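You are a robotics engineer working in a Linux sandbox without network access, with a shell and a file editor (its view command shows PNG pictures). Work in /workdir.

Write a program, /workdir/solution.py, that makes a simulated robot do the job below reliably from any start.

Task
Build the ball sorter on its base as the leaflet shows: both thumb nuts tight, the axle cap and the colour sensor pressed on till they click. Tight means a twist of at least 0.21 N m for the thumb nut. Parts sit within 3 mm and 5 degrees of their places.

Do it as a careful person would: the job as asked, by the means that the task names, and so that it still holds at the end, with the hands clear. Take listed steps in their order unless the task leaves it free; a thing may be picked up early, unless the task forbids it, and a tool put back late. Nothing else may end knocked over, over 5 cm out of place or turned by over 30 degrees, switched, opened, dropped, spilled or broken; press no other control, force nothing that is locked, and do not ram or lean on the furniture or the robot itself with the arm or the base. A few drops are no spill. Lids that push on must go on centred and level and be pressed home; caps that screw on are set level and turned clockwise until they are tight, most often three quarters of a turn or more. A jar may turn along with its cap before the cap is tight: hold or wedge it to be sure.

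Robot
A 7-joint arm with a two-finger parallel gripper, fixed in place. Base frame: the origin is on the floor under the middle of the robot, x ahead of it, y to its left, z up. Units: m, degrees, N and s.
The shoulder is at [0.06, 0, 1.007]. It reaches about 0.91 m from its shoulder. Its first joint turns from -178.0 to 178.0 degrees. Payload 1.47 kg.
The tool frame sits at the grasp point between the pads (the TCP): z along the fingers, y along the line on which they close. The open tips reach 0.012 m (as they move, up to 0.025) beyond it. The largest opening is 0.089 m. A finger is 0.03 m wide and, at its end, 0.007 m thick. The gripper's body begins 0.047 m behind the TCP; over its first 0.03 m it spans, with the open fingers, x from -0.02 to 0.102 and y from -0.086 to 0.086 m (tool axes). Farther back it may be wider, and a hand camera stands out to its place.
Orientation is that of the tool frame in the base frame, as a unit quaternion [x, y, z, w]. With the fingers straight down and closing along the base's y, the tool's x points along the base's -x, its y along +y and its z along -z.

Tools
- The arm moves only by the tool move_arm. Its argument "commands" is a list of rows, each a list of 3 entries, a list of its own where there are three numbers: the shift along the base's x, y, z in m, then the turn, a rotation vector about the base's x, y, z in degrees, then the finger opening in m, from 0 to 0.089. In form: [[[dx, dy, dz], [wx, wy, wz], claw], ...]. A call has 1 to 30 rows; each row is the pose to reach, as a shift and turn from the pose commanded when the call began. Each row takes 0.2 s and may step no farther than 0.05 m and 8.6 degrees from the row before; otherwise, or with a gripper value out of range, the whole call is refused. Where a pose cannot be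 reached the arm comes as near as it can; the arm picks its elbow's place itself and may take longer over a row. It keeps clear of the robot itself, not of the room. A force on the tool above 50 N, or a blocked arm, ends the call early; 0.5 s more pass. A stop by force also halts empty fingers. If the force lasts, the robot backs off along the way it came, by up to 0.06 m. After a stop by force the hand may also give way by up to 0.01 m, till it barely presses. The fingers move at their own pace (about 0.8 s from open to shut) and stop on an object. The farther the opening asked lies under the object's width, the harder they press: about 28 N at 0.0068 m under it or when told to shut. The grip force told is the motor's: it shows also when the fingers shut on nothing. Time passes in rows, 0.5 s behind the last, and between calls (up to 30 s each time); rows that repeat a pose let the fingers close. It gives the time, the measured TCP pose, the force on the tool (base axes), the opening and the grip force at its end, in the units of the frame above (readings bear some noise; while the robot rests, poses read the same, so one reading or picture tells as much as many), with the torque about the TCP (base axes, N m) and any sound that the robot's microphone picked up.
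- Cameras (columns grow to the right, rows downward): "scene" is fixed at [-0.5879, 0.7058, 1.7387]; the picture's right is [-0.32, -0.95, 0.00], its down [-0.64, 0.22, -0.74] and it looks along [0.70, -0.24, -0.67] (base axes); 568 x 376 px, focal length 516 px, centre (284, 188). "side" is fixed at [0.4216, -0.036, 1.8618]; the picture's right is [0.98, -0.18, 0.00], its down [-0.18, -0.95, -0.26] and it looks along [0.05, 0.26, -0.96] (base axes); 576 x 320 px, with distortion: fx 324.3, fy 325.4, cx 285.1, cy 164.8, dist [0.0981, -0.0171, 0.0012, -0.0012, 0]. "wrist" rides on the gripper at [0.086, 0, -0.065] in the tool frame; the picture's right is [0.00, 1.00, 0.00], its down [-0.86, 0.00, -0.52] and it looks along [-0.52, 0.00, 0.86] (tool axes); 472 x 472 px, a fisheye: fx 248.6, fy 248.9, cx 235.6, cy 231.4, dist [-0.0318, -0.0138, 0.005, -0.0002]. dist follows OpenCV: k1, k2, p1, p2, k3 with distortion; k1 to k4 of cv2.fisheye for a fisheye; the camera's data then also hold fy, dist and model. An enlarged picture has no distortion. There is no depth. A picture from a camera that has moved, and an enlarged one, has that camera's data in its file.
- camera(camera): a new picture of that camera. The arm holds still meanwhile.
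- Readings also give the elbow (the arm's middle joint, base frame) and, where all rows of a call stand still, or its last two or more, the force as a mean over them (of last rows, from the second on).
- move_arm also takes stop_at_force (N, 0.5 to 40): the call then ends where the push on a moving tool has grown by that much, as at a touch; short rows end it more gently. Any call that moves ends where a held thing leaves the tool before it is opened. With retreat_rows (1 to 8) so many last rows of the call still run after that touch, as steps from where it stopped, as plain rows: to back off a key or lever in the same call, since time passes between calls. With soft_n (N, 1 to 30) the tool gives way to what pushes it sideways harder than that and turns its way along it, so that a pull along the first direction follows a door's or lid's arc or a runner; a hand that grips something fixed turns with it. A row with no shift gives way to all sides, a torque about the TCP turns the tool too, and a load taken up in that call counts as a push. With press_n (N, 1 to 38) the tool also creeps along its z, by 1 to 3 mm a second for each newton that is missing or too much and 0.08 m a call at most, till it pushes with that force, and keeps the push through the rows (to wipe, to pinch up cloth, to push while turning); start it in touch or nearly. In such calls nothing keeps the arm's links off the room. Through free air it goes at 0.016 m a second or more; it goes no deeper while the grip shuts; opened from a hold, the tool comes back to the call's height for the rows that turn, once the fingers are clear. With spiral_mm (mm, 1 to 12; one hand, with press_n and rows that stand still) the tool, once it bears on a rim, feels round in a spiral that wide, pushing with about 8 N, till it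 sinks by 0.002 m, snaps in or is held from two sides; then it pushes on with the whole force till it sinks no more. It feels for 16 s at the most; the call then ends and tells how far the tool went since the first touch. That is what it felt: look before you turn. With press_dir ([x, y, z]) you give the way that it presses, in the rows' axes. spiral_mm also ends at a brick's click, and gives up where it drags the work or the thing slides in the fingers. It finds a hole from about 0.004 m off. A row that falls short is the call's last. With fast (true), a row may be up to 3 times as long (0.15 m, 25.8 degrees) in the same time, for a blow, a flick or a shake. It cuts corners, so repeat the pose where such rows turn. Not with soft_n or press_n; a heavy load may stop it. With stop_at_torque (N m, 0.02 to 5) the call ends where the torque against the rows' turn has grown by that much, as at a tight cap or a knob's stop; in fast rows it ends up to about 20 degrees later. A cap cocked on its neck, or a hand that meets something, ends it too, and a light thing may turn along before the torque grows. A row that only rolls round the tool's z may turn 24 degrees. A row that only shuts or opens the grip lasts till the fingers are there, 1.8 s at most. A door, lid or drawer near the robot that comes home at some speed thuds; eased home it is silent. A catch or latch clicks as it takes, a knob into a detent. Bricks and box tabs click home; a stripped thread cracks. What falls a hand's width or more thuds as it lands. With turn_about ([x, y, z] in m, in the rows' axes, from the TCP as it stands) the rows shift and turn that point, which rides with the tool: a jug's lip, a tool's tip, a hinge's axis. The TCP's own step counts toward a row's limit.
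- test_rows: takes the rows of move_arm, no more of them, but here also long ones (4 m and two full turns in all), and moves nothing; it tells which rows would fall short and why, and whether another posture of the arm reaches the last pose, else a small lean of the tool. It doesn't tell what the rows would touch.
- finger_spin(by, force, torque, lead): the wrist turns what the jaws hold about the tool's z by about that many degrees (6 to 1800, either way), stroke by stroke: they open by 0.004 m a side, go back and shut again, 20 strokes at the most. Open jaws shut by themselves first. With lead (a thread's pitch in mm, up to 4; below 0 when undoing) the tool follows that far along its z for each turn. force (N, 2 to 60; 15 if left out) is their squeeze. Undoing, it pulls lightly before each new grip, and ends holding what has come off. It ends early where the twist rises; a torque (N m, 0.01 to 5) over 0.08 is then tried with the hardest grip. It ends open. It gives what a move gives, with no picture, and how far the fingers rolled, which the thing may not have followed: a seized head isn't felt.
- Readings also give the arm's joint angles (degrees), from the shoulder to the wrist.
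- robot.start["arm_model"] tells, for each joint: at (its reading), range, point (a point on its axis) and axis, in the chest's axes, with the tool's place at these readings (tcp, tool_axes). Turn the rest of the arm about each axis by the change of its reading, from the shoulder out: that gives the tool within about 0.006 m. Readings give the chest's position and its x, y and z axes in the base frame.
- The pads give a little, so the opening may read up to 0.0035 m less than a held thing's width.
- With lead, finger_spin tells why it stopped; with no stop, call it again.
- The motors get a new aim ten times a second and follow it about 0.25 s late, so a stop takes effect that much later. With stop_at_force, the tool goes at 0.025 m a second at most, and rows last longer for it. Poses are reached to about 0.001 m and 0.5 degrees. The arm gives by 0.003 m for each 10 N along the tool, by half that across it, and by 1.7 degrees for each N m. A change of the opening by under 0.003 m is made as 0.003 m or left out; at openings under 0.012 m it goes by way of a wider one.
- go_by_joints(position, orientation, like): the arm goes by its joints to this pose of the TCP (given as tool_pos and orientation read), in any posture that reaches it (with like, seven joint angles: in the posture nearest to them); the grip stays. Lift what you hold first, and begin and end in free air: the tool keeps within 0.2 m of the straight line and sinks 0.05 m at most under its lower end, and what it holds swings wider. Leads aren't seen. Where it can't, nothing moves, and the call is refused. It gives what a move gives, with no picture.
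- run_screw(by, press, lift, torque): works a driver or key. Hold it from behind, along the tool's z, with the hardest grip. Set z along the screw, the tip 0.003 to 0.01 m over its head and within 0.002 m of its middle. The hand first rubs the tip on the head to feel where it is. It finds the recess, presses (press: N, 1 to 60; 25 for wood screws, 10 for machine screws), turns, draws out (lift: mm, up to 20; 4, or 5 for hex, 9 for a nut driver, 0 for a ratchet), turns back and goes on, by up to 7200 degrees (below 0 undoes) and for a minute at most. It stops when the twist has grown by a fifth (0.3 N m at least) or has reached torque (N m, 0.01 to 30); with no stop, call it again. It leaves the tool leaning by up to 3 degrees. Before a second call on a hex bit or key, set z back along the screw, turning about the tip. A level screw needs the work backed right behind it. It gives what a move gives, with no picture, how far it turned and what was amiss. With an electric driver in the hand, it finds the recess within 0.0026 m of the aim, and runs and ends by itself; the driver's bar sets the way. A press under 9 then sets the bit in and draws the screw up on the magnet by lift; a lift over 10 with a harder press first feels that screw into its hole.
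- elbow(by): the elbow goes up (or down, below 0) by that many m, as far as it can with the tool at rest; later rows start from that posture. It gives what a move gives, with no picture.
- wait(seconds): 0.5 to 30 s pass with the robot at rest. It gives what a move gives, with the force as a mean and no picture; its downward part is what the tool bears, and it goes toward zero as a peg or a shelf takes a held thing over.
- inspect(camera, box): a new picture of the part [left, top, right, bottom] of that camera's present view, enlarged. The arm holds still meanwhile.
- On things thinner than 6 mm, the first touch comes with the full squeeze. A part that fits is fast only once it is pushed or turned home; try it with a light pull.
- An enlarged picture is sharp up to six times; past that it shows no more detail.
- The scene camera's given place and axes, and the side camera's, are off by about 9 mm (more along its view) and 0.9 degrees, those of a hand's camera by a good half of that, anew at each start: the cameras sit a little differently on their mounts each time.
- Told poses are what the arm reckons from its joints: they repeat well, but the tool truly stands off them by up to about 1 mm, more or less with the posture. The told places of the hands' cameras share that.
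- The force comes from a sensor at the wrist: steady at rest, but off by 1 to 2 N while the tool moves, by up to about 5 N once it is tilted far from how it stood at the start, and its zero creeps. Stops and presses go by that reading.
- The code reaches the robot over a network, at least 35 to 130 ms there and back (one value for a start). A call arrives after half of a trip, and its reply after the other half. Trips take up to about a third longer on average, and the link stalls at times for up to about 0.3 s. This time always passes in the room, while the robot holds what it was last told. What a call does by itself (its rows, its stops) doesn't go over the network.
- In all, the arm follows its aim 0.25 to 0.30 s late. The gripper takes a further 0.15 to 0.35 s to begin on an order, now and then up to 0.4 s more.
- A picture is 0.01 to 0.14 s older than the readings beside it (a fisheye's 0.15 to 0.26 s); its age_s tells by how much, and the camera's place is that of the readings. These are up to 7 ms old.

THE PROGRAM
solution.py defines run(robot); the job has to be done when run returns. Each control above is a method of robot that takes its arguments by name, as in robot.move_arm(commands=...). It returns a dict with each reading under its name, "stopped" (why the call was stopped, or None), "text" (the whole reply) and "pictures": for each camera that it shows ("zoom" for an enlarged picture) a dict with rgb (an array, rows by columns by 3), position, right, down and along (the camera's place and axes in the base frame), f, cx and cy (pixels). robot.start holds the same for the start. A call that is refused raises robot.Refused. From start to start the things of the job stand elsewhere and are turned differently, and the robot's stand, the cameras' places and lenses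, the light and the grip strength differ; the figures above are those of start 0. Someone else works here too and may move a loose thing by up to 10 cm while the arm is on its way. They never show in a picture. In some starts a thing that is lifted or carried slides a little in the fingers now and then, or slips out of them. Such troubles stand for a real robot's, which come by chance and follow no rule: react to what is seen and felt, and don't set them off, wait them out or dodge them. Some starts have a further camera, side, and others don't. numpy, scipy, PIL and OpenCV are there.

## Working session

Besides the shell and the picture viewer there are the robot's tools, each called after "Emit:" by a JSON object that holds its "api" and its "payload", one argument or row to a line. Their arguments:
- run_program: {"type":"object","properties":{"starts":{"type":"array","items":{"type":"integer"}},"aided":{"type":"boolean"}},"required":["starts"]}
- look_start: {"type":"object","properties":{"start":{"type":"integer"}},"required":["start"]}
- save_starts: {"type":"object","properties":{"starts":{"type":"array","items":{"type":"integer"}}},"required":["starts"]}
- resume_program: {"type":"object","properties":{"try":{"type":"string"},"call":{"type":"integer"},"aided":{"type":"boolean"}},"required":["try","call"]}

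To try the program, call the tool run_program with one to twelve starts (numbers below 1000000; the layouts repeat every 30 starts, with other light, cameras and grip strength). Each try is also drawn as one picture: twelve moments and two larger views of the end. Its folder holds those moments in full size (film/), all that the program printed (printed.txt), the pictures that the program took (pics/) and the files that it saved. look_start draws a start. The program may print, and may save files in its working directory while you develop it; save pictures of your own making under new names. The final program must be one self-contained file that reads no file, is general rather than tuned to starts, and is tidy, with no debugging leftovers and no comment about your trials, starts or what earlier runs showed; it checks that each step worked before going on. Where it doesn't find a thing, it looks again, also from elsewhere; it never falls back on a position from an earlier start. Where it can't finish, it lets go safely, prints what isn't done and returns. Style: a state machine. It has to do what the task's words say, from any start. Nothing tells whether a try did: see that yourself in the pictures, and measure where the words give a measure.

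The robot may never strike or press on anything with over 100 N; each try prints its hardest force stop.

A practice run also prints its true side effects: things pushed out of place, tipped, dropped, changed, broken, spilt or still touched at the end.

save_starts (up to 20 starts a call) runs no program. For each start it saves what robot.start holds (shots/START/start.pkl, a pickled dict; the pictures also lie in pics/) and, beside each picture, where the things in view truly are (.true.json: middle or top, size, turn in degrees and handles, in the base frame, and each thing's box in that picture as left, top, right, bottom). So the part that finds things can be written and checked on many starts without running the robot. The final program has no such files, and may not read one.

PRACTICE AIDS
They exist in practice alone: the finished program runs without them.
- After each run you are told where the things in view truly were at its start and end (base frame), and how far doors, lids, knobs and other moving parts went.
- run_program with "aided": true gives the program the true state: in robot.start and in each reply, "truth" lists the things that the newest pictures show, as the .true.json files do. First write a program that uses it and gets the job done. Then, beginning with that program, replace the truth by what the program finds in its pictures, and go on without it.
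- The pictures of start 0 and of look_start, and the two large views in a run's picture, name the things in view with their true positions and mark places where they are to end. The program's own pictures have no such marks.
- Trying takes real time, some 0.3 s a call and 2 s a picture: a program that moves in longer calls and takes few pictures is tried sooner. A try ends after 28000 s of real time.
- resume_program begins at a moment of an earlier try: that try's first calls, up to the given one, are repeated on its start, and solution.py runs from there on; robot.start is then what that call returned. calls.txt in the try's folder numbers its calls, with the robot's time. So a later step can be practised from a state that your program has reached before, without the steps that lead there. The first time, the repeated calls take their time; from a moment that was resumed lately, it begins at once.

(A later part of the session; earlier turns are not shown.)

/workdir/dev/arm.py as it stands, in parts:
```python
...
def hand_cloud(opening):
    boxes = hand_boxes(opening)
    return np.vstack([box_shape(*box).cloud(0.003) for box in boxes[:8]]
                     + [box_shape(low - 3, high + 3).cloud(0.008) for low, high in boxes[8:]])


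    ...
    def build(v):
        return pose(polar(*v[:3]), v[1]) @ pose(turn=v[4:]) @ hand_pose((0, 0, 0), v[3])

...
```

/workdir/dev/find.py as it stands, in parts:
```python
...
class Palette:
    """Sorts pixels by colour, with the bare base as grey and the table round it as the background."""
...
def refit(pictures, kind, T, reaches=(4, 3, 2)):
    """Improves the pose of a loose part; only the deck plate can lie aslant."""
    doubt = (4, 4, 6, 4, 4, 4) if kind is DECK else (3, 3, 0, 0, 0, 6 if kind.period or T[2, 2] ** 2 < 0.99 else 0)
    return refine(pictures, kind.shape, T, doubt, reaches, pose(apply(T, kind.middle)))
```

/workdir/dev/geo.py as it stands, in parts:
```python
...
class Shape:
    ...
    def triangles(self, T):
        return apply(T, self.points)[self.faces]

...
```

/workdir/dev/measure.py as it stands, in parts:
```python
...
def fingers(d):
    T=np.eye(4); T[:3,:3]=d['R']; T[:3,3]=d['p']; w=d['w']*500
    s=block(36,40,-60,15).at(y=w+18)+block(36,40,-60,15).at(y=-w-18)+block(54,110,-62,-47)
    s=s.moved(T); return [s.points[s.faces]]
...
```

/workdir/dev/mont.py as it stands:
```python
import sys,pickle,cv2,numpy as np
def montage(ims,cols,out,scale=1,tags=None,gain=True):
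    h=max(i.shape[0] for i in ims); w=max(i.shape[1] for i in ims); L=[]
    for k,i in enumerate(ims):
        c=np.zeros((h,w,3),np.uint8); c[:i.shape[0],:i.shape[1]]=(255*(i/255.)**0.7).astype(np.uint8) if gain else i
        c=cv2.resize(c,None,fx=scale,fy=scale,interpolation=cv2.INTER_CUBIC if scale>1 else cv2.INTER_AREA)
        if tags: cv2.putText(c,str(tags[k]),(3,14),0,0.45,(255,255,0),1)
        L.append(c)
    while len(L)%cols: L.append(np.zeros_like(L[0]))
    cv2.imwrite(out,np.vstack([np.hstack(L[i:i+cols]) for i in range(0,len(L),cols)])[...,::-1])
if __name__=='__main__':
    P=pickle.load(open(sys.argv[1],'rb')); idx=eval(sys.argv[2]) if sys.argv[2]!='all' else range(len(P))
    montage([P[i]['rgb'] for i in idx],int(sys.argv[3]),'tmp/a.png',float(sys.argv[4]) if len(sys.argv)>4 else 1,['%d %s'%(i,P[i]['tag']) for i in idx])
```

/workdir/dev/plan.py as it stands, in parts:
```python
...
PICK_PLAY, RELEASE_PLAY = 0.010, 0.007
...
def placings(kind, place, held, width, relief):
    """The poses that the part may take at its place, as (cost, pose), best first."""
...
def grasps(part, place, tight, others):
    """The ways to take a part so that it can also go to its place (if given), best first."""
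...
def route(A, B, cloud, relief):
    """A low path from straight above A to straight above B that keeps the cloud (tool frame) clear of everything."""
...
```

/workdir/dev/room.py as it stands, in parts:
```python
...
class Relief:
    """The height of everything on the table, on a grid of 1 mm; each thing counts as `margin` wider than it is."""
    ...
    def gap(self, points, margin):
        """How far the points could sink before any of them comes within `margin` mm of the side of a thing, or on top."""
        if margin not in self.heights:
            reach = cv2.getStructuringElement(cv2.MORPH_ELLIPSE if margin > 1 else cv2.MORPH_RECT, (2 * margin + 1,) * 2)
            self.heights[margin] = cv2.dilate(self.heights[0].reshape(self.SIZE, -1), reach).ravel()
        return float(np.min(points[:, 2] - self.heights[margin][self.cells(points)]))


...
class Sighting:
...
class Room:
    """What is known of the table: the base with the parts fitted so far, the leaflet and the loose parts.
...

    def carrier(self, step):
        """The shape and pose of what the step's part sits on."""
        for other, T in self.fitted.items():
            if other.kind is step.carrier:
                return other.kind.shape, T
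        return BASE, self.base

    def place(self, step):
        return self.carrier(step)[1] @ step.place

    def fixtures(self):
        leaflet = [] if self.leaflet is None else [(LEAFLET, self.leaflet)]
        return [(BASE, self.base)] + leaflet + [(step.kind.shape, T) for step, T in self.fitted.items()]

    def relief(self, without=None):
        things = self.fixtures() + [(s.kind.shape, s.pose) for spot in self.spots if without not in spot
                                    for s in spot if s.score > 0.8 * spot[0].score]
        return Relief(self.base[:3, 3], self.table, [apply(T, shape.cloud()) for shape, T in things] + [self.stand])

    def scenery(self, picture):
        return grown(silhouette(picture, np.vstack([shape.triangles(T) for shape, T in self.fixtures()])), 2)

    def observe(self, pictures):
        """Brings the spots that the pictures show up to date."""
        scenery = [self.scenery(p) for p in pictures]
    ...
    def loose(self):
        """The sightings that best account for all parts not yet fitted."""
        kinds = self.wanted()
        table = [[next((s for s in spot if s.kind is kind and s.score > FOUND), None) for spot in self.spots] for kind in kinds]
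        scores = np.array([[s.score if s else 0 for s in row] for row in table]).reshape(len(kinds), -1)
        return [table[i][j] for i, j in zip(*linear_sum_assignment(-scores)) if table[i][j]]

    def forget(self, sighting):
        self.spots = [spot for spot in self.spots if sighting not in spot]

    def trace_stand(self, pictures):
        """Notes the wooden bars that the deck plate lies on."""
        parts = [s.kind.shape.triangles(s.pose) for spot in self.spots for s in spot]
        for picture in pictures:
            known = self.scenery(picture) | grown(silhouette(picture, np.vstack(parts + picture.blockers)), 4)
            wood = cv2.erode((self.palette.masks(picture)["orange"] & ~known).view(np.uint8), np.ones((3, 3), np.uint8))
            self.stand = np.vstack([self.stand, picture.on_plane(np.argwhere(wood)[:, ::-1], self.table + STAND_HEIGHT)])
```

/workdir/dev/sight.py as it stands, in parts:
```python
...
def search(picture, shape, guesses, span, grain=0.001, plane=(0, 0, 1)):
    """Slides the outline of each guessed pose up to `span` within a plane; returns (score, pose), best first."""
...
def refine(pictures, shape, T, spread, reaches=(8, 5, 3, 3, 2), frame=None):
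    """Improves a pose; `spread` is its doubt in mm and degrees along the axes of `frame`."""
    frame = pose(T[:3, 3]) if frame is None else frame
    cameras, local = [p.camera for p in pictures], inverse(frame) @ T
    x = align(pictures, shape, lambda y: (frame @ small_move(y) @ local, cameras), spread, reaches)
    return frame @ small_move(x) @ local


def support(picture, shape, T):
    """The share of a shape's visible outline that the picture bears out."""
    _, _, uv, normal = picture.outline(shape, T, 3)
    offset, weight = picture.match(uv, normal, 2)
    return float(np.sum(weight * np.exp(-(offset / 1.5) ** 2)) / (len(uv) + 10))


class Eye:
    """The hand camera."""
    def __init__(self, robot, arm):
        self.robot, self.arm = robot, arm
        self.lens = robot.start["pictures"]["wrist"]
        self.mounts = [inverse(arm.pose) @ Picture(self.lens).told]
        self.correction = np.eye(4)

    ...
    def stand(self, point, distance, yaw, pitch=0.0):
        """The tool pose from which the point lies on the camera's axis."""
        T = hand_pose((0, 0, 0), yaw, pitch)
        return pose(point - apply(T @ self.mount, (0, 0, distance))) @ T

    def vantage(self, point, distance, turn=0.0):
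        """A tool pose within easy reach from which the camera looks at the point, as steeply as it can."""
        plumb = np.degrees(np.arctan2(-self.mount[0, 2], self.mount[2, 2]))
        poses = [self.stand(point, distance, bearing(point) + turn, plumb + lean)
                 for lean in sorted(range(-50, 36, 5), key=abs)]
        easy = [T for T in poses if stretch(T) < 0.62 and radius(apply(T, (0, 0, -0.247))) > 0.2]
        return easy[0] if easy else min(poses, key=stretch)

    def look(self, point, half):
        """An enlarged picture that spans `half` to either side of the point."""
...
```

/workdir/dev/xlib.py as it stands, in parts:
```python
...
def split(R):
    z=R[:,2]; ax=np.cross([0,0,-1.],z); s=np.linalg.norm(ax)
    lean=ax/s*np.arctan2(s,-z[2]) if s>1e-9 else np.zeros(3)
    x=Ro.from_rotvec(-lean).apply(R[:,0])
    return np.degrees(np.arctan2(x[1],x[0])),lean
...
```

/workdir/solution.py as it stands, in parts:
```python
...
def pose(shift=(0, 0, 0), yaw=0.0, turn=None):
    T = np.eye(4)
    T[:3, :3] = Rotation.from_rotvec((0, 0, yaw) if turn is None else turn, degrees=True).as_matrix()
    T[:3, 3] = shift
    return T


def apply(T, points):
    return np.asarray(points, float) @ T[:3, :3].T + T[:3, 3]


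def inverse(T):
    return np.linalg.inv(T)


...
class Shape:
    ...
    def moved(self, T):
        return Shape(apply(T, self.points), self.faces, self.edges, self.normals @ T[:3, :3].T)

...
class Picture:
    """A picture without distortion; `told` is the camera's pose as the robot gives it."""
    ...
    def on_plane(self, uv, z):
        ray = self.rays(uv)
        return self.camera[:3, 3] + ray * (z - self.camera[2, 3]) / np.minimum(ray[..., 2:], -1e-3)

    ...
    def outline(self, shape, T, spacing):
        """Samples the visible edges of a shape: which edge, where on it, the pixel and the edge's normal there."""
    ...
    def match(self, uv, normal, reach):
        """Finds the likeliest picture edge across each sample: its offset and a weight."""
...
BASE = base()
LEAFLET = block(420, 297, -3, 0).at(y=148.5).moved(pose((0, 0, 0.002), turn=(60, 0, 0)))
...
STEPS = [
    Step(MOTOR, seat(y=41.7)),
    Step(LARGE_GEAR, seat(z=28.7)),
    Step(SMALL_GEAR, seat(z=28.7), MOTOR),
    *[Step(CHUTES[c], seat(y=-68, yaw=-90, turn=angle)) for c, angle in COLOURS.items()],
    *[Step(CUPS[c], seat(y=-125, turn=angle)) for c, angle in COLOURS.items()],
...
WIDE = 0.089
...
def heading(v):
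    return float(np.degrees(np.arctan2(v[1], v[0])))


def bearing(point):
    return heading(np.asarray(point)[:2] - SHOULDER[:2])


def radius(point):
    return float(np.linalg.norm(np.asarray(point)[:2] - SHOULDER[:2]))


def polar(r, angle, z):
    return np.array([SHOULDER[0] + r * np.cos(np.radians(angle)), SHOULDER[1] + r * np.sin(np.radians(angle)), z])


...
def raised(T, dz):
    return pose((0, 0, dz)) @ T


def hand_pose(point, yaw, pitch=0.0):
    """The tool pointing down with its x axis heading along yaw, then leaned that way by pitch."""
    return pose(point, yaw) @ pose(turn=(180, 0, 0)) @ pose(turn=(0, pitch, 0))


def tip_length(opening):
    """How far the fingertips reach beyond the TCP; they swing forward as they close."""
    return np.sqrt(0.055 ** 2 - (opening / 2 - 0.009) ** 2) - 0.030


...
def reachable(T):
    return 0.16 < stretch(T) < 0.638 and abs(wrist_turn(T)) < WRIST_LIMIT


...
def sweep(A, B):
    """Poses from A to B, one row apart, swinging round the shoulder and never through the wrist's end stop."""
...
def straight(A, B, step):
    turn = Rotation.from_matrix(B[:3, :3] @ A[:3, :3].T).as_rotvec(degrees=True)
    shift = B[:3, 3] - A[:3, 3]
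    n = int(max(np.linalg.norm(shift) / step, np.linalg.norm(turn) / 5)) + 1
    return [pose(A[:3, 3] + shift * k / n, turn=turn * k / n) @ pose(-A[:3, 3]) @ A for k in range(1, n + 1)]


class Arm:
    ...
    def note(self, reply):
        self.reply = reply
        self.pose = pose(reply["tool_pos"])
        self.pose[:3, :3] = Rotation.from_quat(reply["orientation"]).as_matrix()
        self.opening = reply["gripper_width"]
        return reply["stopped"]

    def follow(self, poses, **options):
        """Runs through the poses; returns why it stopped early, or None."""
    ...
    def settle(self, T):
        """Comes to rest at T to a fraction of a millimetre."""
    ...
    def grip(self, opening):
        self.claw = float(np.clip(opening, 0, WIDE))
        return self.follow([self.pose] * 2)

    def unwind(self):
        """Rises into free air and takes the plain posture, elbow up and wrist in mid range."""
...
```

```bash
cd /workdir; python3 - <<'E'
s=open('/workdir/dev/room.py').read()
a=s.index('    def carrier(self'); b=s.index('    def scenery(self')
s=s[:a]+'''    def place(self, step):
        carrier = next((T for other, T in self.fitted.items() if other.kind is step.carrier), np.eye(4))
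        return self.base @ carrier @ step.place

    def assembly(self):
        return sum((step.kind.shape.moved(T) for step, T in self.fitted.items()), BASE)

    def fixtures(self):
        leaflet = [] if self.leaflet is None else [(LEAFLET, self.leaflet)]
        return [(BASE, self.base)] + leaflet + [(step.kind.shape, self.base @ T) for step, T in self.fitted.items()]

    def relief(self, without=None, plus=()):
        sightings = [s for spot in self.spots if without not in spot for s in spot if s.score > 0.8 * spot[0].score]
        things = self.fixtures() + [(s.kind.shape, s.pose) for s in sightings + list(plus)]
        return Relief(self.base[:3, 3], self.table, [apply(T, shape.cloud()) for shape, T in things] + [self.stand])

'''+s[b:]
open('/workdir/dev/room.py','w').write(s)
E
cat > dev/job.py <<'E'
from plan import *
import pickle, time  #D

TABLE_HEIGHT = 0.74
NUT_TORQUE = 0.3
TRIES_PER_STEP = 8


class GiveUp(Exception):
    pass


class Job:
    """The state machine: each state is a method that returns the next state."""

    def __init__(self, robot):
        self.robot = robot
        self.arm = Arm(robot)
        self.eye = Eye(robot, self.arm)
        self.room = None
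        self.step, self.tries = None, 0
        self.part = self.grasp = self.held = None

    def run(self):
        state = self.find_base
        state = resume(self) or state  #D
        while state:
            state = state()

    # Moving and looking

    def go(self, T):
        """Travels over everything to T."""
        arm = self.arm
        cloud = hand_cloud(round(max(arm.opening, arm.claw), 3))
        if self.held is not None:
            cloud = np.vstack([cloud, apply(self.held, self.step.kind.shape.cloud(0.004))])
        path = sweep(arm.pose, T) if self.room is None else route(arm.pose, T, cloud, self.room.relief())
        legs = [straight(arm.pose, path[0], 0.025)] if path[0][2, 3] > arm.pose[2, 3] + 0.002 and self.room else []
        legs += [path + path[-1:]] + ([straight(path[-1], T, 0.02) + [T]] if path[-1][2, 3] > T[2, 3] + 0.001 else [])
        for leg in legs:
            stopped = arm.follow(leg)
            if stopped:
                log(self, 'go stopped', stopped)  #D
                return stopped
        return None

    def lower(self, T, force, step=0.0015):
        """Feels its way to T; tells whether it met something on the way."""
        return self.arm.line(T, step, stop_at_force=force)

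    def view(self, point, distance, half, turn=0.0):
        self.go(self.eye.vantage(point, distance, turn))
        return self.eye.look(point, half)

    def sight_base(self, picture):
        """Corrects the base's pose by a picture taken close to it."""
        room = self.room
        before = room.base  #D
        room.base = refine([picture], room.assembly(), room.base, (1, 1, 1, 0, 0, 0.2), (6, 4, 3, 2))
        log(self, 'base', delta(before, room.base), 'sup %.2f' % support(picture, room.assembly(), room.base))  #D

    # States

    def find_base(self):
        self.arm.unwind()
        scene = Picture(self.robot.start["pictures"]["scene"])
        ahead = bearing(scene.on_plane(scene.centre, TABLE_HEIGHT))
        for offset in (0, 30, -30, 60, -60, 90, -90):
            point = polar(0.55, ahead + offset, TABLE_HEIGHT + 0.01)
            picture = self.view(point, 0.55, 0.36)
            score, base = search(picture, BASE, [pose(point, yaw) for yaw in range(0, 360, 4)], 0.25, 0.0028)[0]
            base = refine([picture], BASE, base, (20, 20, 5, 0, 0, 5))
            if score > 0.55 and support(picture, BASE, base) > 0.5:
                self.calibrate(base)
                return self.survey
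        raise GiveUp("the base was not found")

    def calibrate(self, base):
        """Learns the camera's seat from five views of the base, and the base's height from a light touch."""
        arm, eye = self.arm, self.eye
        middle, pictures = apply(base, (0, -0.04, 0)), []
        for turn, pitch, distance in ((-130, -20, 0.36), (-60, 20, 0.33), (0, 0, 0.30), (60, -15, 0.33), (130, 20, 0.36)):
            self.go(eye.stand(middle, distance, bearing(middle) + turn, pitch))
            pictures.append(eye.look(middle, 0.14))
        base = eye.calibrate(pictures, BASE, base, 10)
        seen = base[2, 3]  #D
        tips = tip_length(0)
        bare = hand_pose(apply(base, (0, -0.125, tips)), heading(-base[:3, 1]) + 90)
        self.go(raised(bare, 0.16))
        arm.grip(0)
        arm.line(raised(bare, 0.006))
        if self.lower(raised(bare, -0.006), 3, 0.0007):
            base[2, 3] = arm.pose[2, 3] - tips
        log(self, 'touch %.4f seen %.4f' % (base[2, 3], seen), arm.reply['wrist_force'], arm.reply['stopped'])  #D
        arm.line(raised(bare, 0.16))
        arm.grip(WIDE)
        base = eye.calibrate(pictures, BASE, base, 0.5)
        log(self, 'cal', base[:3, 3].round(4), (eye.correction[:3, 3] * 1000).round(1), [round(support(p, BASE, base), 2) for p in pictures])  #D
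        self.room = Room(base, Palette(pictures, base))

    def survey(self):
        room = self.room
        point = apply(room.base, (0, 0.17, 0))
        picture = self.view(point, 0.55, 0.36)
        guesses = [room.base @ pose((x, 0.22, -0.01), yaw) for x in (-0.1, 0, 0.1) for yaw in range(-12, 13, 2)]
        room.leaflet = refine([picture], LEAFLET, search(picture, LEAFLET, guesses, 0.08, 0.002)[0][1], (10, 10, 0, 0, 0, 2))
        across = np.linspace(0.46, -0.46, 5)
        pictures = [self.view(apply(room.base, (x, y, -0.01)), 0.44, 0.21)
                    for y, row in ((0.13, across), (-0.13, across[::-1])) for x in row]
        room.observe(pictures)
        room.trace_stand(pictures)
        log(self, 'survey', len(room.loose()), len(room.spots), 'min %.2f' % min(s.score for s in room.loose()))  #D
        return self.next_step

    def next_step(self):
        checkpoint(self)  #D
        self.step = next((step for step in STEPS if step not in self.room.fitted), None)
        self.tries = 0
        return self.locate if self.step else self.finish

    def candidates(self):
        return sorted((s for s in self.room.loose() if s.kind is self.step.kind), key=lambda s: radius(s.middle))

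    def locate(self):
        """Looks closely at the part from two sides."""
        self.tries += 1
        if self.tries > TRIES_PER_STEP:
            raise GiveUp("it would not go in")
        room, kind = self.room, self.step.kind
        if not self.candidates():
            raise GiveUp("not found")
        point = self.candidates()[0].middle
        half = max(0.07, 0.65 * kind.size.max())
        self.arm.grip(WIDE)
        pictures = [self.view(point, 0.30, max(half, 0.14))]
        slanted = [self.eye.stand(point, 0.16 + half, bearing(point) + turn, pitch)
                   for turn, pitch in ((0, 0), (0, 8), (70, 10), (-70, 10), (0, 60), (0, 70))]
        self.go(next((T for T in slanted if reachable(T)), slanted[-1]))
        pictures.append(self.eye.look(point, half))
        room.observe(pictures)
        near = [s for s in self.candidates() if np.linalg.norm(s.middle - point) < 0.03]
        keep(self, 'locate', pictures, [(s.kind.shape, s.pose) for s in room.loose()])  #D
        if not near:
            log(self, 'not there')  #D
            return self.locate
        self.part = near[0]
        log(self, 'at', self.part.middle.round(4), 'yaw %.1f' % heading(self.part.pose[:, 0]), [(s.kind.name, round(s.score, 2)) for spot in room.spots if self.part in spot for s in spot])  #D
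        return self.pick

    def pick(self):
        arm, room, part = self.arm, self.room, self.part
        others = room.relief(part)
        options = grasps(part, room.place(self.step), room.relief(part, [part]), others)
        if not options:
            raise GiveUp("no grasp")
        grasp = self.grasp = options[0]
        arm.grip(grasp.width + PICK_PLAY)
        tips = apply(grasp.tool, (0, 0, tip_length(grasp.width)))[2]
        top = apply(part.pose, part.kind.shape.points)[:, 2].max()
        above = raised(grasp.tool, top - tips + 0.02)
        self.go(above)
        picture = self.eye.look(part.middle, 0.012 + 0.6 * part.kind.size.max())
        seen = refit([picture], part.kind, part.pose, (8, 5, 3, 2))
        keep(self, 'pregrasp', [picture], [(part.kind.shape, seen)])  #D
        log(self, 'grasp cost %.1f lean %.0f' % (grasp.cost, np.degrees(np.arccos(min(1, -grasp.tool[2, 2])))), 'pre', delta(part.pose, seen), 'sup %.2f' % support(picture, part.kind.shape, seen))  #D
        if support(picture, part.kind.shape, seen) < 0.2:
            return self.locate
        tool = seen @ inverse(part.pose) @ grasp.tool
        arm.settle(raised(tool, top - tips + 0.01))
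        if self.lower(tool, 5, 0.004):
            log(self, 'blocked', arm.reply['stopped'], delta(tool, arm.pose))  #D
            arm.line(above)
            return self.locate
        arm.settle(tool)
        arm.grip(0)
        log(self, 'width %.4f' % arm.opening, 'F', arm.reply['wrist_force'], delta(tool, arm.pose))  #D
        if abs(arm.opening - grasp.width) > 0.003:
            arm.grip(grasp.width + PICK_PLAY)
            arm.line(above)
            return self.locate
        self.held = grasp.held
        room.forget(part)
        return self.carry

    def sight_held(self):
        """Measures how the part sits in the fingers."""
        kind, arm = self.step.kind, self.arm
        picture = self.eye.look(apply(arm.pose @ self.held, kind.middle), 0.008 + 0.6 * kind.size.max())
        pads = picture.tool @ pose((0, 0, tip_length(arm.opening) - 0.008))
        T = refine([picture], kind.shape, picture.tool @ self.held, (2, 0.5, 0, 0.3, 2, 0.5), (8, 5, 3, 2), pads)
        keep(self, 'held', [picture], [(kind.shape, T)])  #D
        log(self, 'held', delta(pads, T @ inverse(picture.tool @ self.held) @ pads), 'sup %.2f' % support(picture, kind.shape, T))  #D
        self.held = inverse(picture.tool) @ T

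    def carry(self):
        arm, room, kind = self.arm, self.room, self.step.kind
        arm.line(raised(arm.pose, 0.03))
        self.sight_held()
        relief = room.relief()
        options = placings(kind, room.place(self.step), self.held, self.grasp.width, relief)
        if not options:
            raise GiveUp("no placing")
        self.goal = inverse(room.base) @ options[0][1]
        self.entry = max(-relief.gap(apply(options[0][1], kind.shape.cloud()), 2), 0)
        self.go(raised(options[0][1] @ inverse(self.held), self.entry + 0.012))
        return self.insert

    def insert(self):
        arm, room, kind = self.arm, self.room, self.step.kind
        self.sight_held()
        picture = self.eye.look(apply(room.base @ self.goal, (0, 0, 0)), 0.13)
        picture.blockers = picture.blockers + [kind.shape.triangles(picture.tool @ self.held)]
        self.sight_base(picture)
        keep(self, 'hover', [picture], [(room.assembly(), room.base)])  #D
        seat = room.base @ self.goal @ inverse(self.held)
        arm.settle(raised(seat, self.entry + 0.003))
        depths = np.r_[np.arange(self.entry + 0.002, max(self.entry - 0.006, 0.005), -0.0015),
                       np.arange(self.entry - 0.006, 0.005, -0.004), np.arange(0.005, -0.0045, -0.0012)]
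        stopped = arm.follow([raised(seat, d) for d in depths], stop_at_force=6)
        log(self, 'insert entry %.1f' % (self.entry * 1000), 'left %.1f' % ((arm.pose[2, 3] - seat[2, 3]) * 1000), delta(seat, arm.pose), 'F', arm.reply['wrist_force'], stopped, sound(arm.reply))  #D
        if self.step.finish == "click":
            arm.follow([arm.pose] * 10, press_n=30, press_dir=[0, 0, -1])
            log(self, 'press left %.1f' % ((arm.pose[2, 3] - seat[2, 3]) * 1000), arm.reply['text'])  #D
        if self.step.finish == "screw":
            for _ in range(3):  #D
                arm.note(self.robot.finger_spin(by=1800, force=15, torque=NUT_TORQUE, lead=1.25))
                log(self, 'spin left %.1f' % ((arm.pose[2, 3] - seat[2, 3]) * 1000), arm.reply['text'])  #D
                if arm.reply['stopped']: break  #D
        arm.grip(self.grasp.width + RELEASE_PLAY)
        self.held = None
        arm.line(raised(arm.pose, self.entry + kind.size[2] + 0.02))
        return self.verify

    def verify(self):
        room, kind = self.room, self.step.kind
        self.arm.grip(WIDE)
        room.fitted[self.step] = self.goal
        middle = apply(room.base @ self.goal, kind.middle)
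        picture = self.eye.look(middle, 0.13)
        self.sight_base(picture)
        del room.fitted[self.step]
        picture = self.eye.look(middle, 0.015 + 0.6 * kind.size.max())
        picture.blockers = picture.blockers + [room.assembly().triangles(room.base)]
        T = refine([picture], kind.shape, room.base @ self.goal, (1, 1, 0, 0, 0, 2 if kind.period else 0), (8, 5, 3, 2))
        keep(self, 'verify', [picture], [(kind.shape, T)])  #D
        log(self, 'verify', delta(room.base @ self.goal, T), 'sup %.2f' % support(picture, kind.shape, T))  #D
        room.fitted[self.step] = inverse(room.base) @ T
        return self.next_step

    def finish(self):
        self.view(apply(self.room.base, (0, -0.04, 0.05)), 0.35, 0.15)
        return None


def run(robot):
    job = Job(robot)
    try:
        job.run()
    except GiveUp as reason:
        print("Not done:", job.step.kind.name, reason)
E
cat > dev/dbg.py <<'E'
import pickle, time, base64, zlib, re, os
RESUME = None
_n = [0]
def log(job, *a):
    line = '%5.0f %s: ' % (job.arm.reply['time'], job.step.kind.name if job.step else '') + ' '.join(str(x) for x in a)
    open('log.txt', 'a').write(line + '\n')
def sound(r):
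    return [l for l in r['text'].split('\n') if re.search('sound|click|thud|crack|micro', l, re.I)]
def delta(A, B):
    D = inverse(A) @ B
    return '(%.1f %.1f %.1f | %.1f %.1f %.1f)' % (*(D[:3, 3] * 1000), *Rotation.from_matrix(D[:3, :3]).as_rotvec(degrees=True))
def keep(job, tag, pictures, items):
    os.makedirs('dbg', exist_ok=True)
    for p in pictures:
        name = 'dbg/%03d_%s_%s' % (_n[0], job.step.kind.name.replace(' ', '') if job.step else '', tag); _n[0] += 1
        im = (255 * (p.rgb / 255.) ** 0.7).astype(np.uint8)
        for shape, T in items:
            for u in p.outline(shape, T, 4)[2]: im[int(round(u[1])), int(round(u[0])):int(round(u[0])) + 2] = (255, 0, 255)
        cv2.imwrite(name + '.jpg', im[..., ::-1], [1, 92])
        d = {a: v for a, v in p.__dict__.items() if a not in ('tone', 'maps')}
        pickle.dump(dict(pic=d, poses=[T for _, T in items], held=job.held, opening=job.arm.opening, base=job.room.base if job.room else None), open(name + '.pkl', 'wb'))
def checkpoint(job):
    r = job.room; kinds = [s.kind for s in STEPS]
    S = dict(time=job.arm.reply['time'], base=r.base, table=r.table, leaflet=r.leaflet, stand=r.stand[::4].astype('f4'), pal=r.palette.__dict__, fitted={STEPS.index(s): T for s, T in r.fitted.items()},
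             spots=[[(kinds.index(s.kind), s.pose, s.score) for s in spot] for spot in r.spots], corr=job.eye.correction, mounts=job.eye.mounts, lens={k: v for k, v in job.eye.lens.items() if k != 'rgb'})
    pickle.dump(S, open('state%02d.pkl' % len(r.fitted), 'wb'))
def resume(job):
    if not RESUME: return None
    S = pickle.loads(zlib.decompress(base64.b64decode(RESUME))); pal = Palette.__new__(Palette); pal.__dict__.update(S['pal'])
    r = job.room = Room(S['base'], pal); r.table = S['table']; r.leaflet = S['leaflet']; r.stand = S['stand']; r.fitted = {STEPS[i]: T for i, T in S['fitted'].items()}
    r.spots = [[Sighting(STEPS[i].kind, T, sc) for i, T, sc in spot] for spot in S['spots']]
    job.eye.correction = S['corr']; job.eye.mounts = S['mounts']; job.eye.lens = dict(S['lens'], rgb=np.zeros((472, 472, 3)))
    return job.next_step
E
cat > dev/build.py <<'E'
"""build.py [final] [resume RUN STEP]"""
import sys,re,base64,zlib,pickle
final='final' in sys.argv
mods=['geo','kit','arm','sight','find','room','plan','job']+([] if final else ['dbg'])
out=[]; imports=set()
for m in mods:
    s=open(f'/workdir/dev/{m}.py').read()
    if final: s=''.join(l for l in s.splitlines(True) if not l.rstrip().endswith('#D'))
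    s=re.sub(r'^from (geo|kit|arm|sight|room|job|plan|find) import \*\n','',s,flags=re.M)
    if m!='dbg':
        imports|=set(re.findall(r'^(?:from \S+ )?import [^#\n]*$',s,flags=re.M)); s=re.sub(r'^(?:from \S+ )?import [^#\n]*\n','',s,flags=re.M)
    out.append(s.strip('\n'))
std=sorted(i for i in imports if re.match(r'from (dataclasses|functools|itertools)',i)); third=sorted(imports-set(std),key=lambda i:(i.startswith('from'),i))
text=open('/workdir/dev/head.txt').read()+'\n'.join(std)+'\n\n'+'\n'.join(third)+'\n\n'+'\n\n\n'.join(out)+'\n'
if 'resume' in sys.argv:
    run,step=sys.argv[sys.argv.index('resume')+1:][:2]; raw=open(f'/workdir/runs/{run}/state{int(step):02d}.pkl','rb').read()
    text=text.replace('RESUME = None','RESUME = %r'%base64.b64encode(zlib.compress(raw)).decode())
    t=pickle.loads(raw)['time']; print('time',t); L=open(f'/workdir/runs/{run}/calls.txt').read().split('\n')
    print([l[:60] for l in L if any(abs(float(x)-t)<0.35 for x in re.findall(r'(\d+\.\d+) s',l)[:1])])
open('/workdir/solution.py','w').write(text)
E
echo '"""Builds the ball sorter."""' > dev/head.txt
python3 - <<'E'
s=open('/workdir/dev/sight.py').read()
s=s.replace('''        self.lens = robot.start["pictures"]["wrist"]
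''','''        if "wrist" not in robot.start["pictures"]: return  #D
        self.lens = robot.start["pictures"]["wrist"]
''')
open('/workdir/dev/sight.py','w').write(s)
E
python3 dev/build.py; python3 -c "import solution"; head -5 runs/014_start13/calls.txt
```

```text
1 1.3 s move_arm
2 5.2 s go_by_joints
3 7.6 s move_arm
4 7.8 s inspect
5 13.9 s move_arm
```

Emit:
{"api": "run_program", "payload": {
  "starts": [13]
}}

```text
start 13: the program crashed; ended at 502 s after 301 calls; force stops 0; side effects: none; picture: runs/015_start13/film.png
truly, at the start (base frame, m): motor middle [0.347, 0.101, 0.763], turned 90.0 degrees; small gear middle [0.414, 0.359, 0.75], turned -18.0 degrees; large gear middle [0.325, 0.173, 0.761], turned 150.0 degrees; chute middle [0.379, 0.46, 0.769], turned 99.0 degrees; catch cup middle [0.415, -0.512, 0.754], turned 97.0 degrees; chute middle [0.463, 0.254, 0.769], turned 96.0 degrees; catch cup middle [0.473, -0.258, 0.754], turned 7.0 degrees; chute middle [0.546, 0.265, 0.769], turned 71.0 degrees; catch cup middle [0.386, -0.387, 0.754], turned -111.0 degrees; pillar middle [0.414, 0.151, 0.771], turned 84.0 degrees; pillar middle [0.333, 0.362, 0.771], turned -25.0 degrees; deck plate middle [0.597, -0.411, 0.765], turned 3.0 degrees; pocket disc middle [0.586, 0.15, 0.754], turned -85.0 degrees; feed tube middle [0.397, -0.271, 0.763], turned -157.0 degrees; hopper middle [0.675, -0.021, 0.761], turned -111.0 degrees; sensor bracket middle [0.629, -0.209, 0.76], turned -173.0 degrees
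truly, at the end (base frame, m): motor middle [0.557, -0.07, 0.775], turned 90.0 degrees; small gear middle [0.557, -0.07, 0.791], turned -77.0 degrees; large gear middle [0.515, -0.07, 0.802], turned 108.0 degrees; chute middle [0.472, -0.018, 0.781], turned 130.0 degrees; catch cup middle [0.415, -0.512, 0.754], turned 97.0 degrees; chute middle [0.447, -0.07, 0.781], turned 180.0 degrees; catch cup middle [0.473, -0.258, 0.754], turned 7.0 degrees; chute middle [0.472, -0.122, 0.781], turned -130.0 degrees; catch cup middle [0.386, -0.387, 0.754], turned -111.0 degrees; pillar middle [0.414, 0.151, 0.771], turned 84.0 degrees; pillar middle [0.333, 0.362, 0.771], turned -25.0 degrees; deck plate middle [0.597, -0.411, 0.765], turned 3.0 degrees; pocket disc middle [0.586, 0.15, 0.754], turned -85.0 degrees; feed tube middle [0.397, -0.271, 0.763], turned -157.0 degrees; hopper middle [0.675, -0.021, 0.761], turned -111.0 degrees; sensor bracket middle [0.629, -0.209, 0.76], turned -173.0 degrees
Traceback (most recent call last):
  File "solution.py", line 1313, in run
    job.run()
    ~~~~~~~^^
  File "solution.py", line 1082, in run
    state = state()
  File "solution.py", line 1193, in locate
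    self.go(next((T for T in slanted if reachable(T)), slanted[-1]))
    ~~~~~~~^^^^^^^^^^^^^^^^^^^^^^^^^^^^^^^^^^^^^^^^^^^^^^^^^^^^^^^^^
  File "solution.py", line 1096, in go
    stopped = arm.follow(leg)
  File "solution.py", line 506, in follow
    stopped = self.note(self.robot.move_arm(commands=rows, **options))
                        ~~~~~~~~~~~~~~~~~~~^^^^^^^^^^^^^^^^^^^^^^^^^^
Refused: row 1 steps farther than a row can; nothing moved
```

```bash
cd /workdir; cut -c1-420 runs/015_start13/log.txt | head -150
```

```text
   48 : touch 0.7523 seen 0.7516 [-0.1, 0.2, 0.2] stopped in row 10: the force on the tool changed by as much as was asked; the commanded pose now lies on the row's line, as far along as the tool got
   52 : cal [ 0.5144 -0.0704  0.752 ] [-0.7  0.3  2.9] [0.72, 0.74, 0.69, 0.71, 0.75]
   94 : survey 20 22 min 0.44
  122 motor: at [0.3458 0.1004 0.7652] yaw 89.7 [('motor', np.float64(0.44))]
  131 motor: grasp cost 0.3 lean 0 pre (-0.1 -0.5 0.0 | 0.0 0.0 -0.0) sup 0.45
  144 motor: width 0.0321 F [0.2, 0.0, 0.3] (0.1 -0.3 0.3 | -0.2 0.5 0.2)
  145 motor: held (-0.5 0.5 0.0 | 0.2 -0.9 -0.2) sup 0.51
  150 motor: held (0.0 0.0 -0.0 | 0.0 -0.4 0.2) sup 0.47
  150 motor: base (0.4 -0.6 -0.2 | 0.0 0.0 -0.1) sup 0.76
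  158 motor: insert entry 7.5 left 1.1 (0.9 0.2 -1.0 | 0.1 -0.5 -0.0) F [-0.2, 0.3, 0.9] stopped in row 12: the force on the tool changed by as much as was asked; the commanded pose now lies on the row's line, as far along as the tool got []
  163 motor: base (0.3 0.1 -0.1 | 0.0 0.0 0.0) sup 0.76
  163 motor: verify (-0.3 -0.5 0.0 | 0.0 0.0 0.1) sup 0.52
  173 large gear: at [0.3245 0.1725 0.763 ] yaw 0.0 [('large gear', np.float64(0.39))]
  181 large gear: grasp cost 0.3 lean 0 pre (-0.0 -0.4 0.0 | 0.0 0.0 0.0) sup 0.25
  193 large gear: width 0.0159 F [0.1, -0.1, 0.2] (-0.1 0.2 -0.1 | -0.1 -0.0 0.2)
  194 large gear: held (0.4 -0.1 -0.0 | -0.0 0.3 0.0) sup 0.23
  199 large gear: held (0.1 -0.5 -0.0 | 0.1 0.2 -0.0) sup 0.19
  199 large gear: base (-0.9 -0.7 0.1 | 0.0 0.0 -0.0) sup 0.66
  211 large gear: insert entry 80.3 left 2.2 (0.5 -0.2 -2.2 | 0.1 0.3 -0.1) F [2.8, 1.5, 0.2] stopped in row 7: the force on the tool changed by as much as was asked; the commanded pose now lies on the row's line, as far along as the tool got []
  217 large gear: base (0.3 0.4 -0.2 | 0.0 0.0 0.1) sup 0.69
  217 large gear: verify (0.1 -0.3 0.0 | 0.0 0.0 0.0) sup 0.35
  228 small gear: at [0.4132 0.3578 0.752 ] yaw 0.0 [('small gear', np.float64(0.33))]
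  235 small gear: grasp cost 0.3 lean 0 pre (0.6 0.2 0.0 | 0.0 0.0 0.0) sup 0.16
  244 small gear: at [0.4129 0.3586 0.752 ] yaw 0.0 [('small gear', np.float64(0.34))]
  251 small gear: grasp cost 0.3 lean 0 pre (0.5 0.4 0.0 | 0.0 0.0 0.0) sup 0.13
  261 small gear: at [0.4137 0.3581 0.752 ] yaw 0.0 [('small gear', np.float64(0.33))]
  268 small gear: grasp cost 0.3 lean 0 pre (-0.2 -0.2 0.0 | 0.0 0.0 0.0) sup 0.17
  277 small gear: at [0.4135 0.3582 0.752 ] yaw 0.0 [('small gear', np.float64(0.32))]
  285 small gear: grasp cost 0.3 lean 0 pre (0.3 -0.4 0.0 | 0.0 0.0 0.0) sup 0.17
  294 small gear: at [0.4145 0.359  0.752 ] yaw 0.0 [('small gear', np.float64(0.37))]
  301 small gear: grasp cost 0.3 lean 0 pre (0.5 -0.2 0.0 | 0.0 0.0 0.0) sup 0.30
  313 small gear: width 0.0147 F [0.2, 0.1, 0.1] (-0.4 0.0 0.3 | -0.2 -0.1 0.1)
  314 small gear: held (0.7 0.6 -0.0 | 0.0 0.7 -0.0) sup 0.43
  320 small gear: held (-0.0 -0.0 0.0 | -0.0 0.0 -0.0) sup 0.39
  320 small gear: base (0.4 0.3 0.3 | 0.0 0.0 -0.1) sup 0.73
  327 small gear: insert entry 17.3 left 10.6 (0.5 -0.4 -10.6 | -0.1 0.2 0.1) F [2.0, -0.3, 0.6] stopped in row 10: the force on the tool changed by as much as was asked; the commanded pose now lies on the row's line, as far along as the tool got []
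  332 small gear: base (-0.0 0.1 -0.2 | 0.0 0.0 0.0) sup 0.67
  332 small gear: verify (-0.5 0.2 0.0 | 0.0 0.0 -0.0) sup 0.36
  343 red chute: at [0.3789 0.4604 0.7709] yaw 98.8 [('red chute', np.float64(0.66))]
  352 red chute: grasp cost 2.9 lean 0 pre (0.4 0.6 0.0 | 0.0 0.0 0.1) sup 0.62
  363 red chute: width 0.0240 F [0.2, 0.3, 0.2] (0.0 -0.2 -0.4 | 0.0 -0.2 -0.1)
  364 red chute: held (0.4 0.2 0.0 | 0.1 2.8 -0.3) sup 0.54
  371 red chute: held (0.0 -0.1 0.0 | 0.0 -0.0 -0.0) sup 0.59
  371 red chute: base (-0.8 0.1 0.3 | 0.0 0.0 -0.0) sup 0.75
  378 red chute: insert entry 15.0 left 15.4 (0.2 0.4 -15.5 | 0.0 0.5 0.0) F [-1.2, 1.3, 1.2] stopped in row 6: the force on the tool changed by as much as was asked; the commanded pose now lies on the row's line, as far along as the tool got []
  383 red chute: base (-0.4 0.1 -0.1 | 0.0 0.0 0.0) sup 0.73
  383 red chute: verify (-0.5 -0.2 0.0 | 0.0 0.0 -0.0) sup 0.83
  394 green chute: at [0.4639 0.2546 0.7709] yaw 95.3 [('green chute', np.float64(0.45))]
  405 green chute: grasp cost 1.9 lean 8 pre (-0.4 1.3 0.0 | 0.0 0.0 0.1) sup 0.60
  418 green chute: width 0.0240 F [0.3, 0.4, 0.2] (1.1 0.3 0.3 | -0.0 -0.0 0.1)
  419 green chute: held (-1.7 0.4 -0.0 | 0.0 -0.3 -0.1) sup 0.72
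  425 green chute: held (0.2 0.1 0.0 | -0.1 0.2 0.1) sup 0.53
  425 green chute: base (1.8 -0.1 0.3 | 0.0 0.0 -0.0) sup 0.58
  434 green chute: insert entry 15.0 left 0.6 (0.7 0.3 -0.7 | 0.0 0.5 0.1) F [1.2, 0.1, 0.7] stopped in row 15: the force on the tool changed by as much as was asked; the commanded pose now lies on the row's line, as far along as the tool got []
  439 green chute: base (-0.1 0.7 -0.2 | 0.0 0.0 -0.0) sup 0.68
  439 green chute: verify (0.0 0.1 0.0 | 0.0 0.0 -0.1) sup 0.84
  449 blue chute: at [0.5461 0.2649 0.7709] yaw 71.2 [('blue chute', np.float64(0.55))]
  457 blue chute: grasp cost 2.7 lean 0 pre (0.3 -0.1 0.0 | 0.0 0.0 -0.1) sup 0.82
  470 blue chute: width 0.0240 F [0.2, 0.5, 0.3] (-0.2 0.3 -0.6 | -0.3 -0.2 0.4)
  471 blue chute: held (0.3 -0.7 0.0 | -0.1 1.2 -0.4) sup 0.26
  481 blue chute: held (0.6 -0.0 -0.0 | -0.1 0.3 0.2) sup 0.28
  481 blue chute: base (-1.4 0.4 0.4 | 0.0 0.0 0.1) sup 0.73
  487 blue chute: insert entry 15.0 left 16.9 (0.8 -1.0 -16.9 | 0.3 0.1 0.2) F [0.8, -0.2, -0.6] stopped in row 4: the force on the tool changed by as much as was asked; the commanded pose now lies on the row's line, as far along as the tool got []
  493 blue chute: base (-0.1 0.1 0.1 | 0.0 0.0 0.1) sup 0.71
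  493 blue chute: verify (-0.6 0.1 0.0 | 0.0 0.0 -0.1) sup 0.76
```

```bash
cd /workdir; cat > dev/show.py <<'E'
import sys,glob,cv2,os
sys.path.insert(0,'/workdir/dev')
from mont import montage
run=sys.argv[1]; fs=[]
for pat in sys.argv[2].split(','): fs+=sorted(glob.glob(f'/workdir/runs/{run}/dbg/*{pat}*.jpg'))
fs=fs[:int(sys.argv[5]) if len(sys.argv)>5 else 12]
montage([cv2.imread(f)[...,::-1] for f in fs],int(sys.argv[3]) if len(sys.argv)>3 else 4,'/workdir/tmp/a.png',float(sys.argv[4]) if len(sys.argv)>4 else 0.7,[os.path.basename(f)[:-4] for f in fs],gain=False)
E
ls runs/015_start13/dbg/*.jpg | wc -l; python3 dev/show.py 015_start13 motor_held,largegear_held,largegear_hover,smallgear_verify,bluechute_held,bluechute_hover 3 0.8 9; tail -12 runs/015_start13/calls.txt
```

```text
54
289 485.8 s move_arm
290 487.3 s move_arm
291 488.8 s move_arm
292 490.7 s move_arm
293 492.8 s move_arm
294 493.1 s inspect
295 494.6 s inspect
296 495.7 s move_arm
297 496.7 s move_arm
298 500.4 s move_arm
299 500.5 s inspect
300 502.1 s move_arm
```

View /workdir/tmp/a.png

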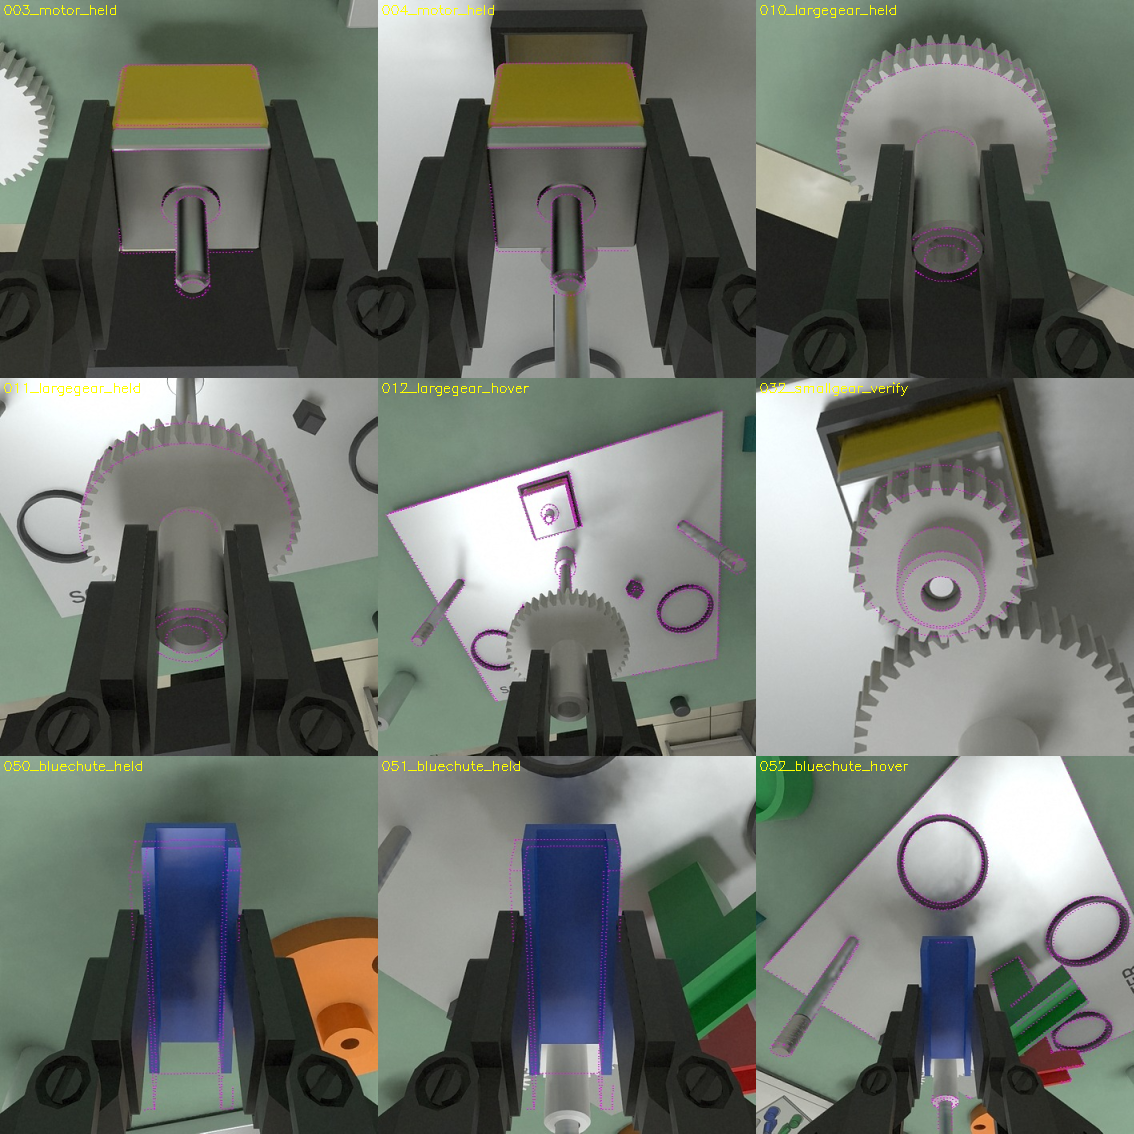

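```bash
cd /workdir
cat dev/geo.py dev/arm.py | grep -v '^from geo' > solution.py; cat >> solution.py <<'E'
def d(A,B):
    return '(%4.1f %4.1f %4.1f|%4.1f %4.1f %4.1f)' % (*((B[:3,3]-A[:3,3])*1000), *Rotation.from_matrix(B[:3,:3]@A[:3,:3].T).as_rotvec(degrees=True))
def run(robot):
    arm=Arm(robot); arm.unwind(); C=arm.pose.copy(); rng=np.random.default_rng(0)
    def follow(P,**k):
        nonlocal C
        rows=[[(T[:3,3]-C[:3,3]).tolist(),Rotation.from_matrix(T[:3,:3]@C[:3,:3].T).as_rotvec(degrees=True).tolist(),0.05] for T in P]
        arm.note(robot.move_arm(commands=rows,**k)); C=P[-1]
    for i in range(7):
        b=rng.uniform(-20,20); T=hand_pose(polar(rng.uniform(.42,.6),b,0.99),b+rng.uniform(-50,50))
        follow(sweep(C,T)+[T]); o=[d(T,arm.pose)]
        arm.note(robot.wait(seconds=1)); o.append(d(T,arm.pose))
        follow([T,T]); o.append(d(T,arm.pose))
        U=raised(T,-.01); follow(straight(T,U,.002)+[U]); o.append(d(U,arm.pose))
        U2=raised(T,-.03); follow(straight(U,U2,.002),stop_at_force=10); o.append(d(U2,arm.pose))
        V=pose((0.001,0,0))@U2; follow([V,V]); o.append(d(V,arm.pose))
        print(' '.join(o))
E
```

```text
(no output)
```

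Emit:
{"api": "run_program", "payload": {
  "starts": [13]
}}

```text
start 13: the program ran to its end; ended at 85 s after 44 calls; force stops 0; side effects: none; picture: runs/016_start13/film.png
truly, at the start (base frame, m): motor middle [0.347, 0.101, 0.763], turned 90.0 degrees; small gear middle [0.414, 0.359, 0.75], turned -18.0 degrees; large gear middle [0.325, 0.173, 0.761], turned 150.0 degrees; chute middle [0.379, 0.46, 0.769], turned 99.0 degrees; catch cup middle [0.415, -0.512, 0.754], turned 97.0 degrees; chute middle [0.463, 0.254, 0.769], turned 96.0 degrees; catch cup middle [0.473, -0.258, 0.754], turned 7.0 degrees; chute middle [0.546, 0.265, 0.769], turned 71.0 degrees; catch cup middle [0.386, -0.387, 0.754], turned -111.0 degrees; pillar middle [0.414, 0.151, 0.771], turned 84.0 degrees; pillar middle [0.333, 0.362, 0.771], turned -25.0 degrees; deck plate middle [0.597, -0.411, 0.765], turned 3.0 degrees; pocket disc middle [0.586, 0.15, 0.754], turned -85.0 degrees; feed tube middle [0.397, -0.271, 0.763], turned -157.0 degrees; hopper middle [0.675, -0.021, 0.761], turned -111.0 degrees; sensor bracket middle [0.629, -0.209, 0.76], turned -173.0 degrees
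truly, at the end (base frame, m): motor middle [0.347, 0.101, 0.763], turned 90.0 degrees; small gear middle [0.414, 0.359, 0.75], turned -18.0 degrees; large gear middle [0.325, 0.173, 0.761], turned 150.0 degrees; chute middle [0.379, 0.46, 0.769], turned 99.0 degrees; catch cup middle [0.415, -0.512, 0.754], turned 97.0 degrees; chute middle [0.463, 0.254, 0.769], turned 96.0 degrees; catch cup middle [0.473, -0.258, 0.754], turned 7.0 degrees; chute middle [0.546, 0.265, 0.769], turned 71.0 degrees; catch cup middle [0.386, -0.387, 0.754], turned -111.0 degrees; pillar middle [0.414, 0.151, 0.771], turned 84.0 degrees; pillar middle [0.333, 0.362, 0.771], turned -25.0 degrees; deck plate middle [0.597, -0.411, 0.765], turned 3.0 degrees; pocket disc middle [0.586, 0.15, 0.754], turned -85.0 degrees; feed tube middle [0.397, -0.271, 0.763], turned -157.0 degrees; hopper middle [0.675, -0.021, 0.761], turned -111.0 degrees; sensor bracket middle [0.629, -0.209, 0.76], turned -173.0 degrees
( 0.1  0.7  0.5|-0.4 -0.1  0.3) ( 0.1  0.2  0.7|-0.3 -0.1  0.3) ( 0.1  0.3  0.7|-0.3 -0.1  0.3) ( 0.4  0.2  0.3|-0.3 -0.1  0.3) (-0.2  0.4  0.3|-0.4 -0.1  0.3) (-0.1  0.9  0.4|-0.3 -0.1  0.3)
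( 0.4 -0.6 -0.1| 0.2 -0.2  0.1) ( 0.4 -0.2  0.1| 0.2 -0.2  0.1) ( 0.4 -0.2  0.1| 0.2 -0.2  0.1) ( 0.2 -0.3  0.4| 0.1 -0.1  0.1) (-0.0 -0.0  0.4| 0.1 -0.1  0.1) (-0.0  0.9  0.3| 0.1 -0.1  0.1)
( 0.2  0.4  0.4|-0.1 -0.4  0.3) ( 0.3 -0.1  0.2| 0.0 -0.2  0.3) ( 0.3 -0.1  0.2| 0.0 -0.2  0.3) (-0.5  0.6  0.5| 0.0 -0.2  0.3) (-0.1  0.3  0.5| 0.0 -0.2  0.3) ( 0.3 -0.0  0.2|-0.1 -0.4  0.3)
(-0.4  0.9  0.4|-0.4 -0.2  0.1) (-0.3  0.7  0.3|-0.3 -0.3  0.1) (-0.3  0.7  0.3|-0.3 -0.3  0.1) (-0.4  0.6  0.6|-0.4 -0.2  0.1) (-0.1  0.6  0.4|-0.4 -0.2  0.1) (-0.5 -0.2  0.7|-0.3 -0.3  0.1)
( 0.1  0.4  0.7|-0.2 -0.2  0.1) (-0.1  0.4  0.5|-0.2 -0.2  0.1) (-0.1  0.4  0.5|-0.2 -0.2  0.1) (-0.1  0.1  0.4|-0.2 -0.2  0.1) ( 0.1  0.3  0.0|-0.2 -0.2  0.1) (-0.9  0.3  0.4|-0.2 -0.2  0.1)
(-0.4  0.4  0.0| 0.0  0.1  0.1) (-0.3  0.4  0.2| 0.0  0.1  0.1) (-0.3  0.4  0.2| 0.0  0.1  0.1) ( 0.1  0.2  0.6| 0.0  0.1  0.1) ( 0.4  0.3  0.5| 0.0  0.1  0.1) (-0.7  0.3  0.5| 0.0  0.1  0.1)
(-0.4 -0.1  0.8|-0.2 -0.1  0.1) (-0.3 -0.1  0.7|-0.3  0.0  0.1) (-0.3 -0.1  0.7|-0.3  0.0  0.1) (-0.0 -0.1 -0.2|-0.3  0.0  0.1) ( 0.4 -0.1  0.4|-0.3  0.0  0.1) ( 0.3  0.5  0.2|-0.3  0.0  0.1)
```

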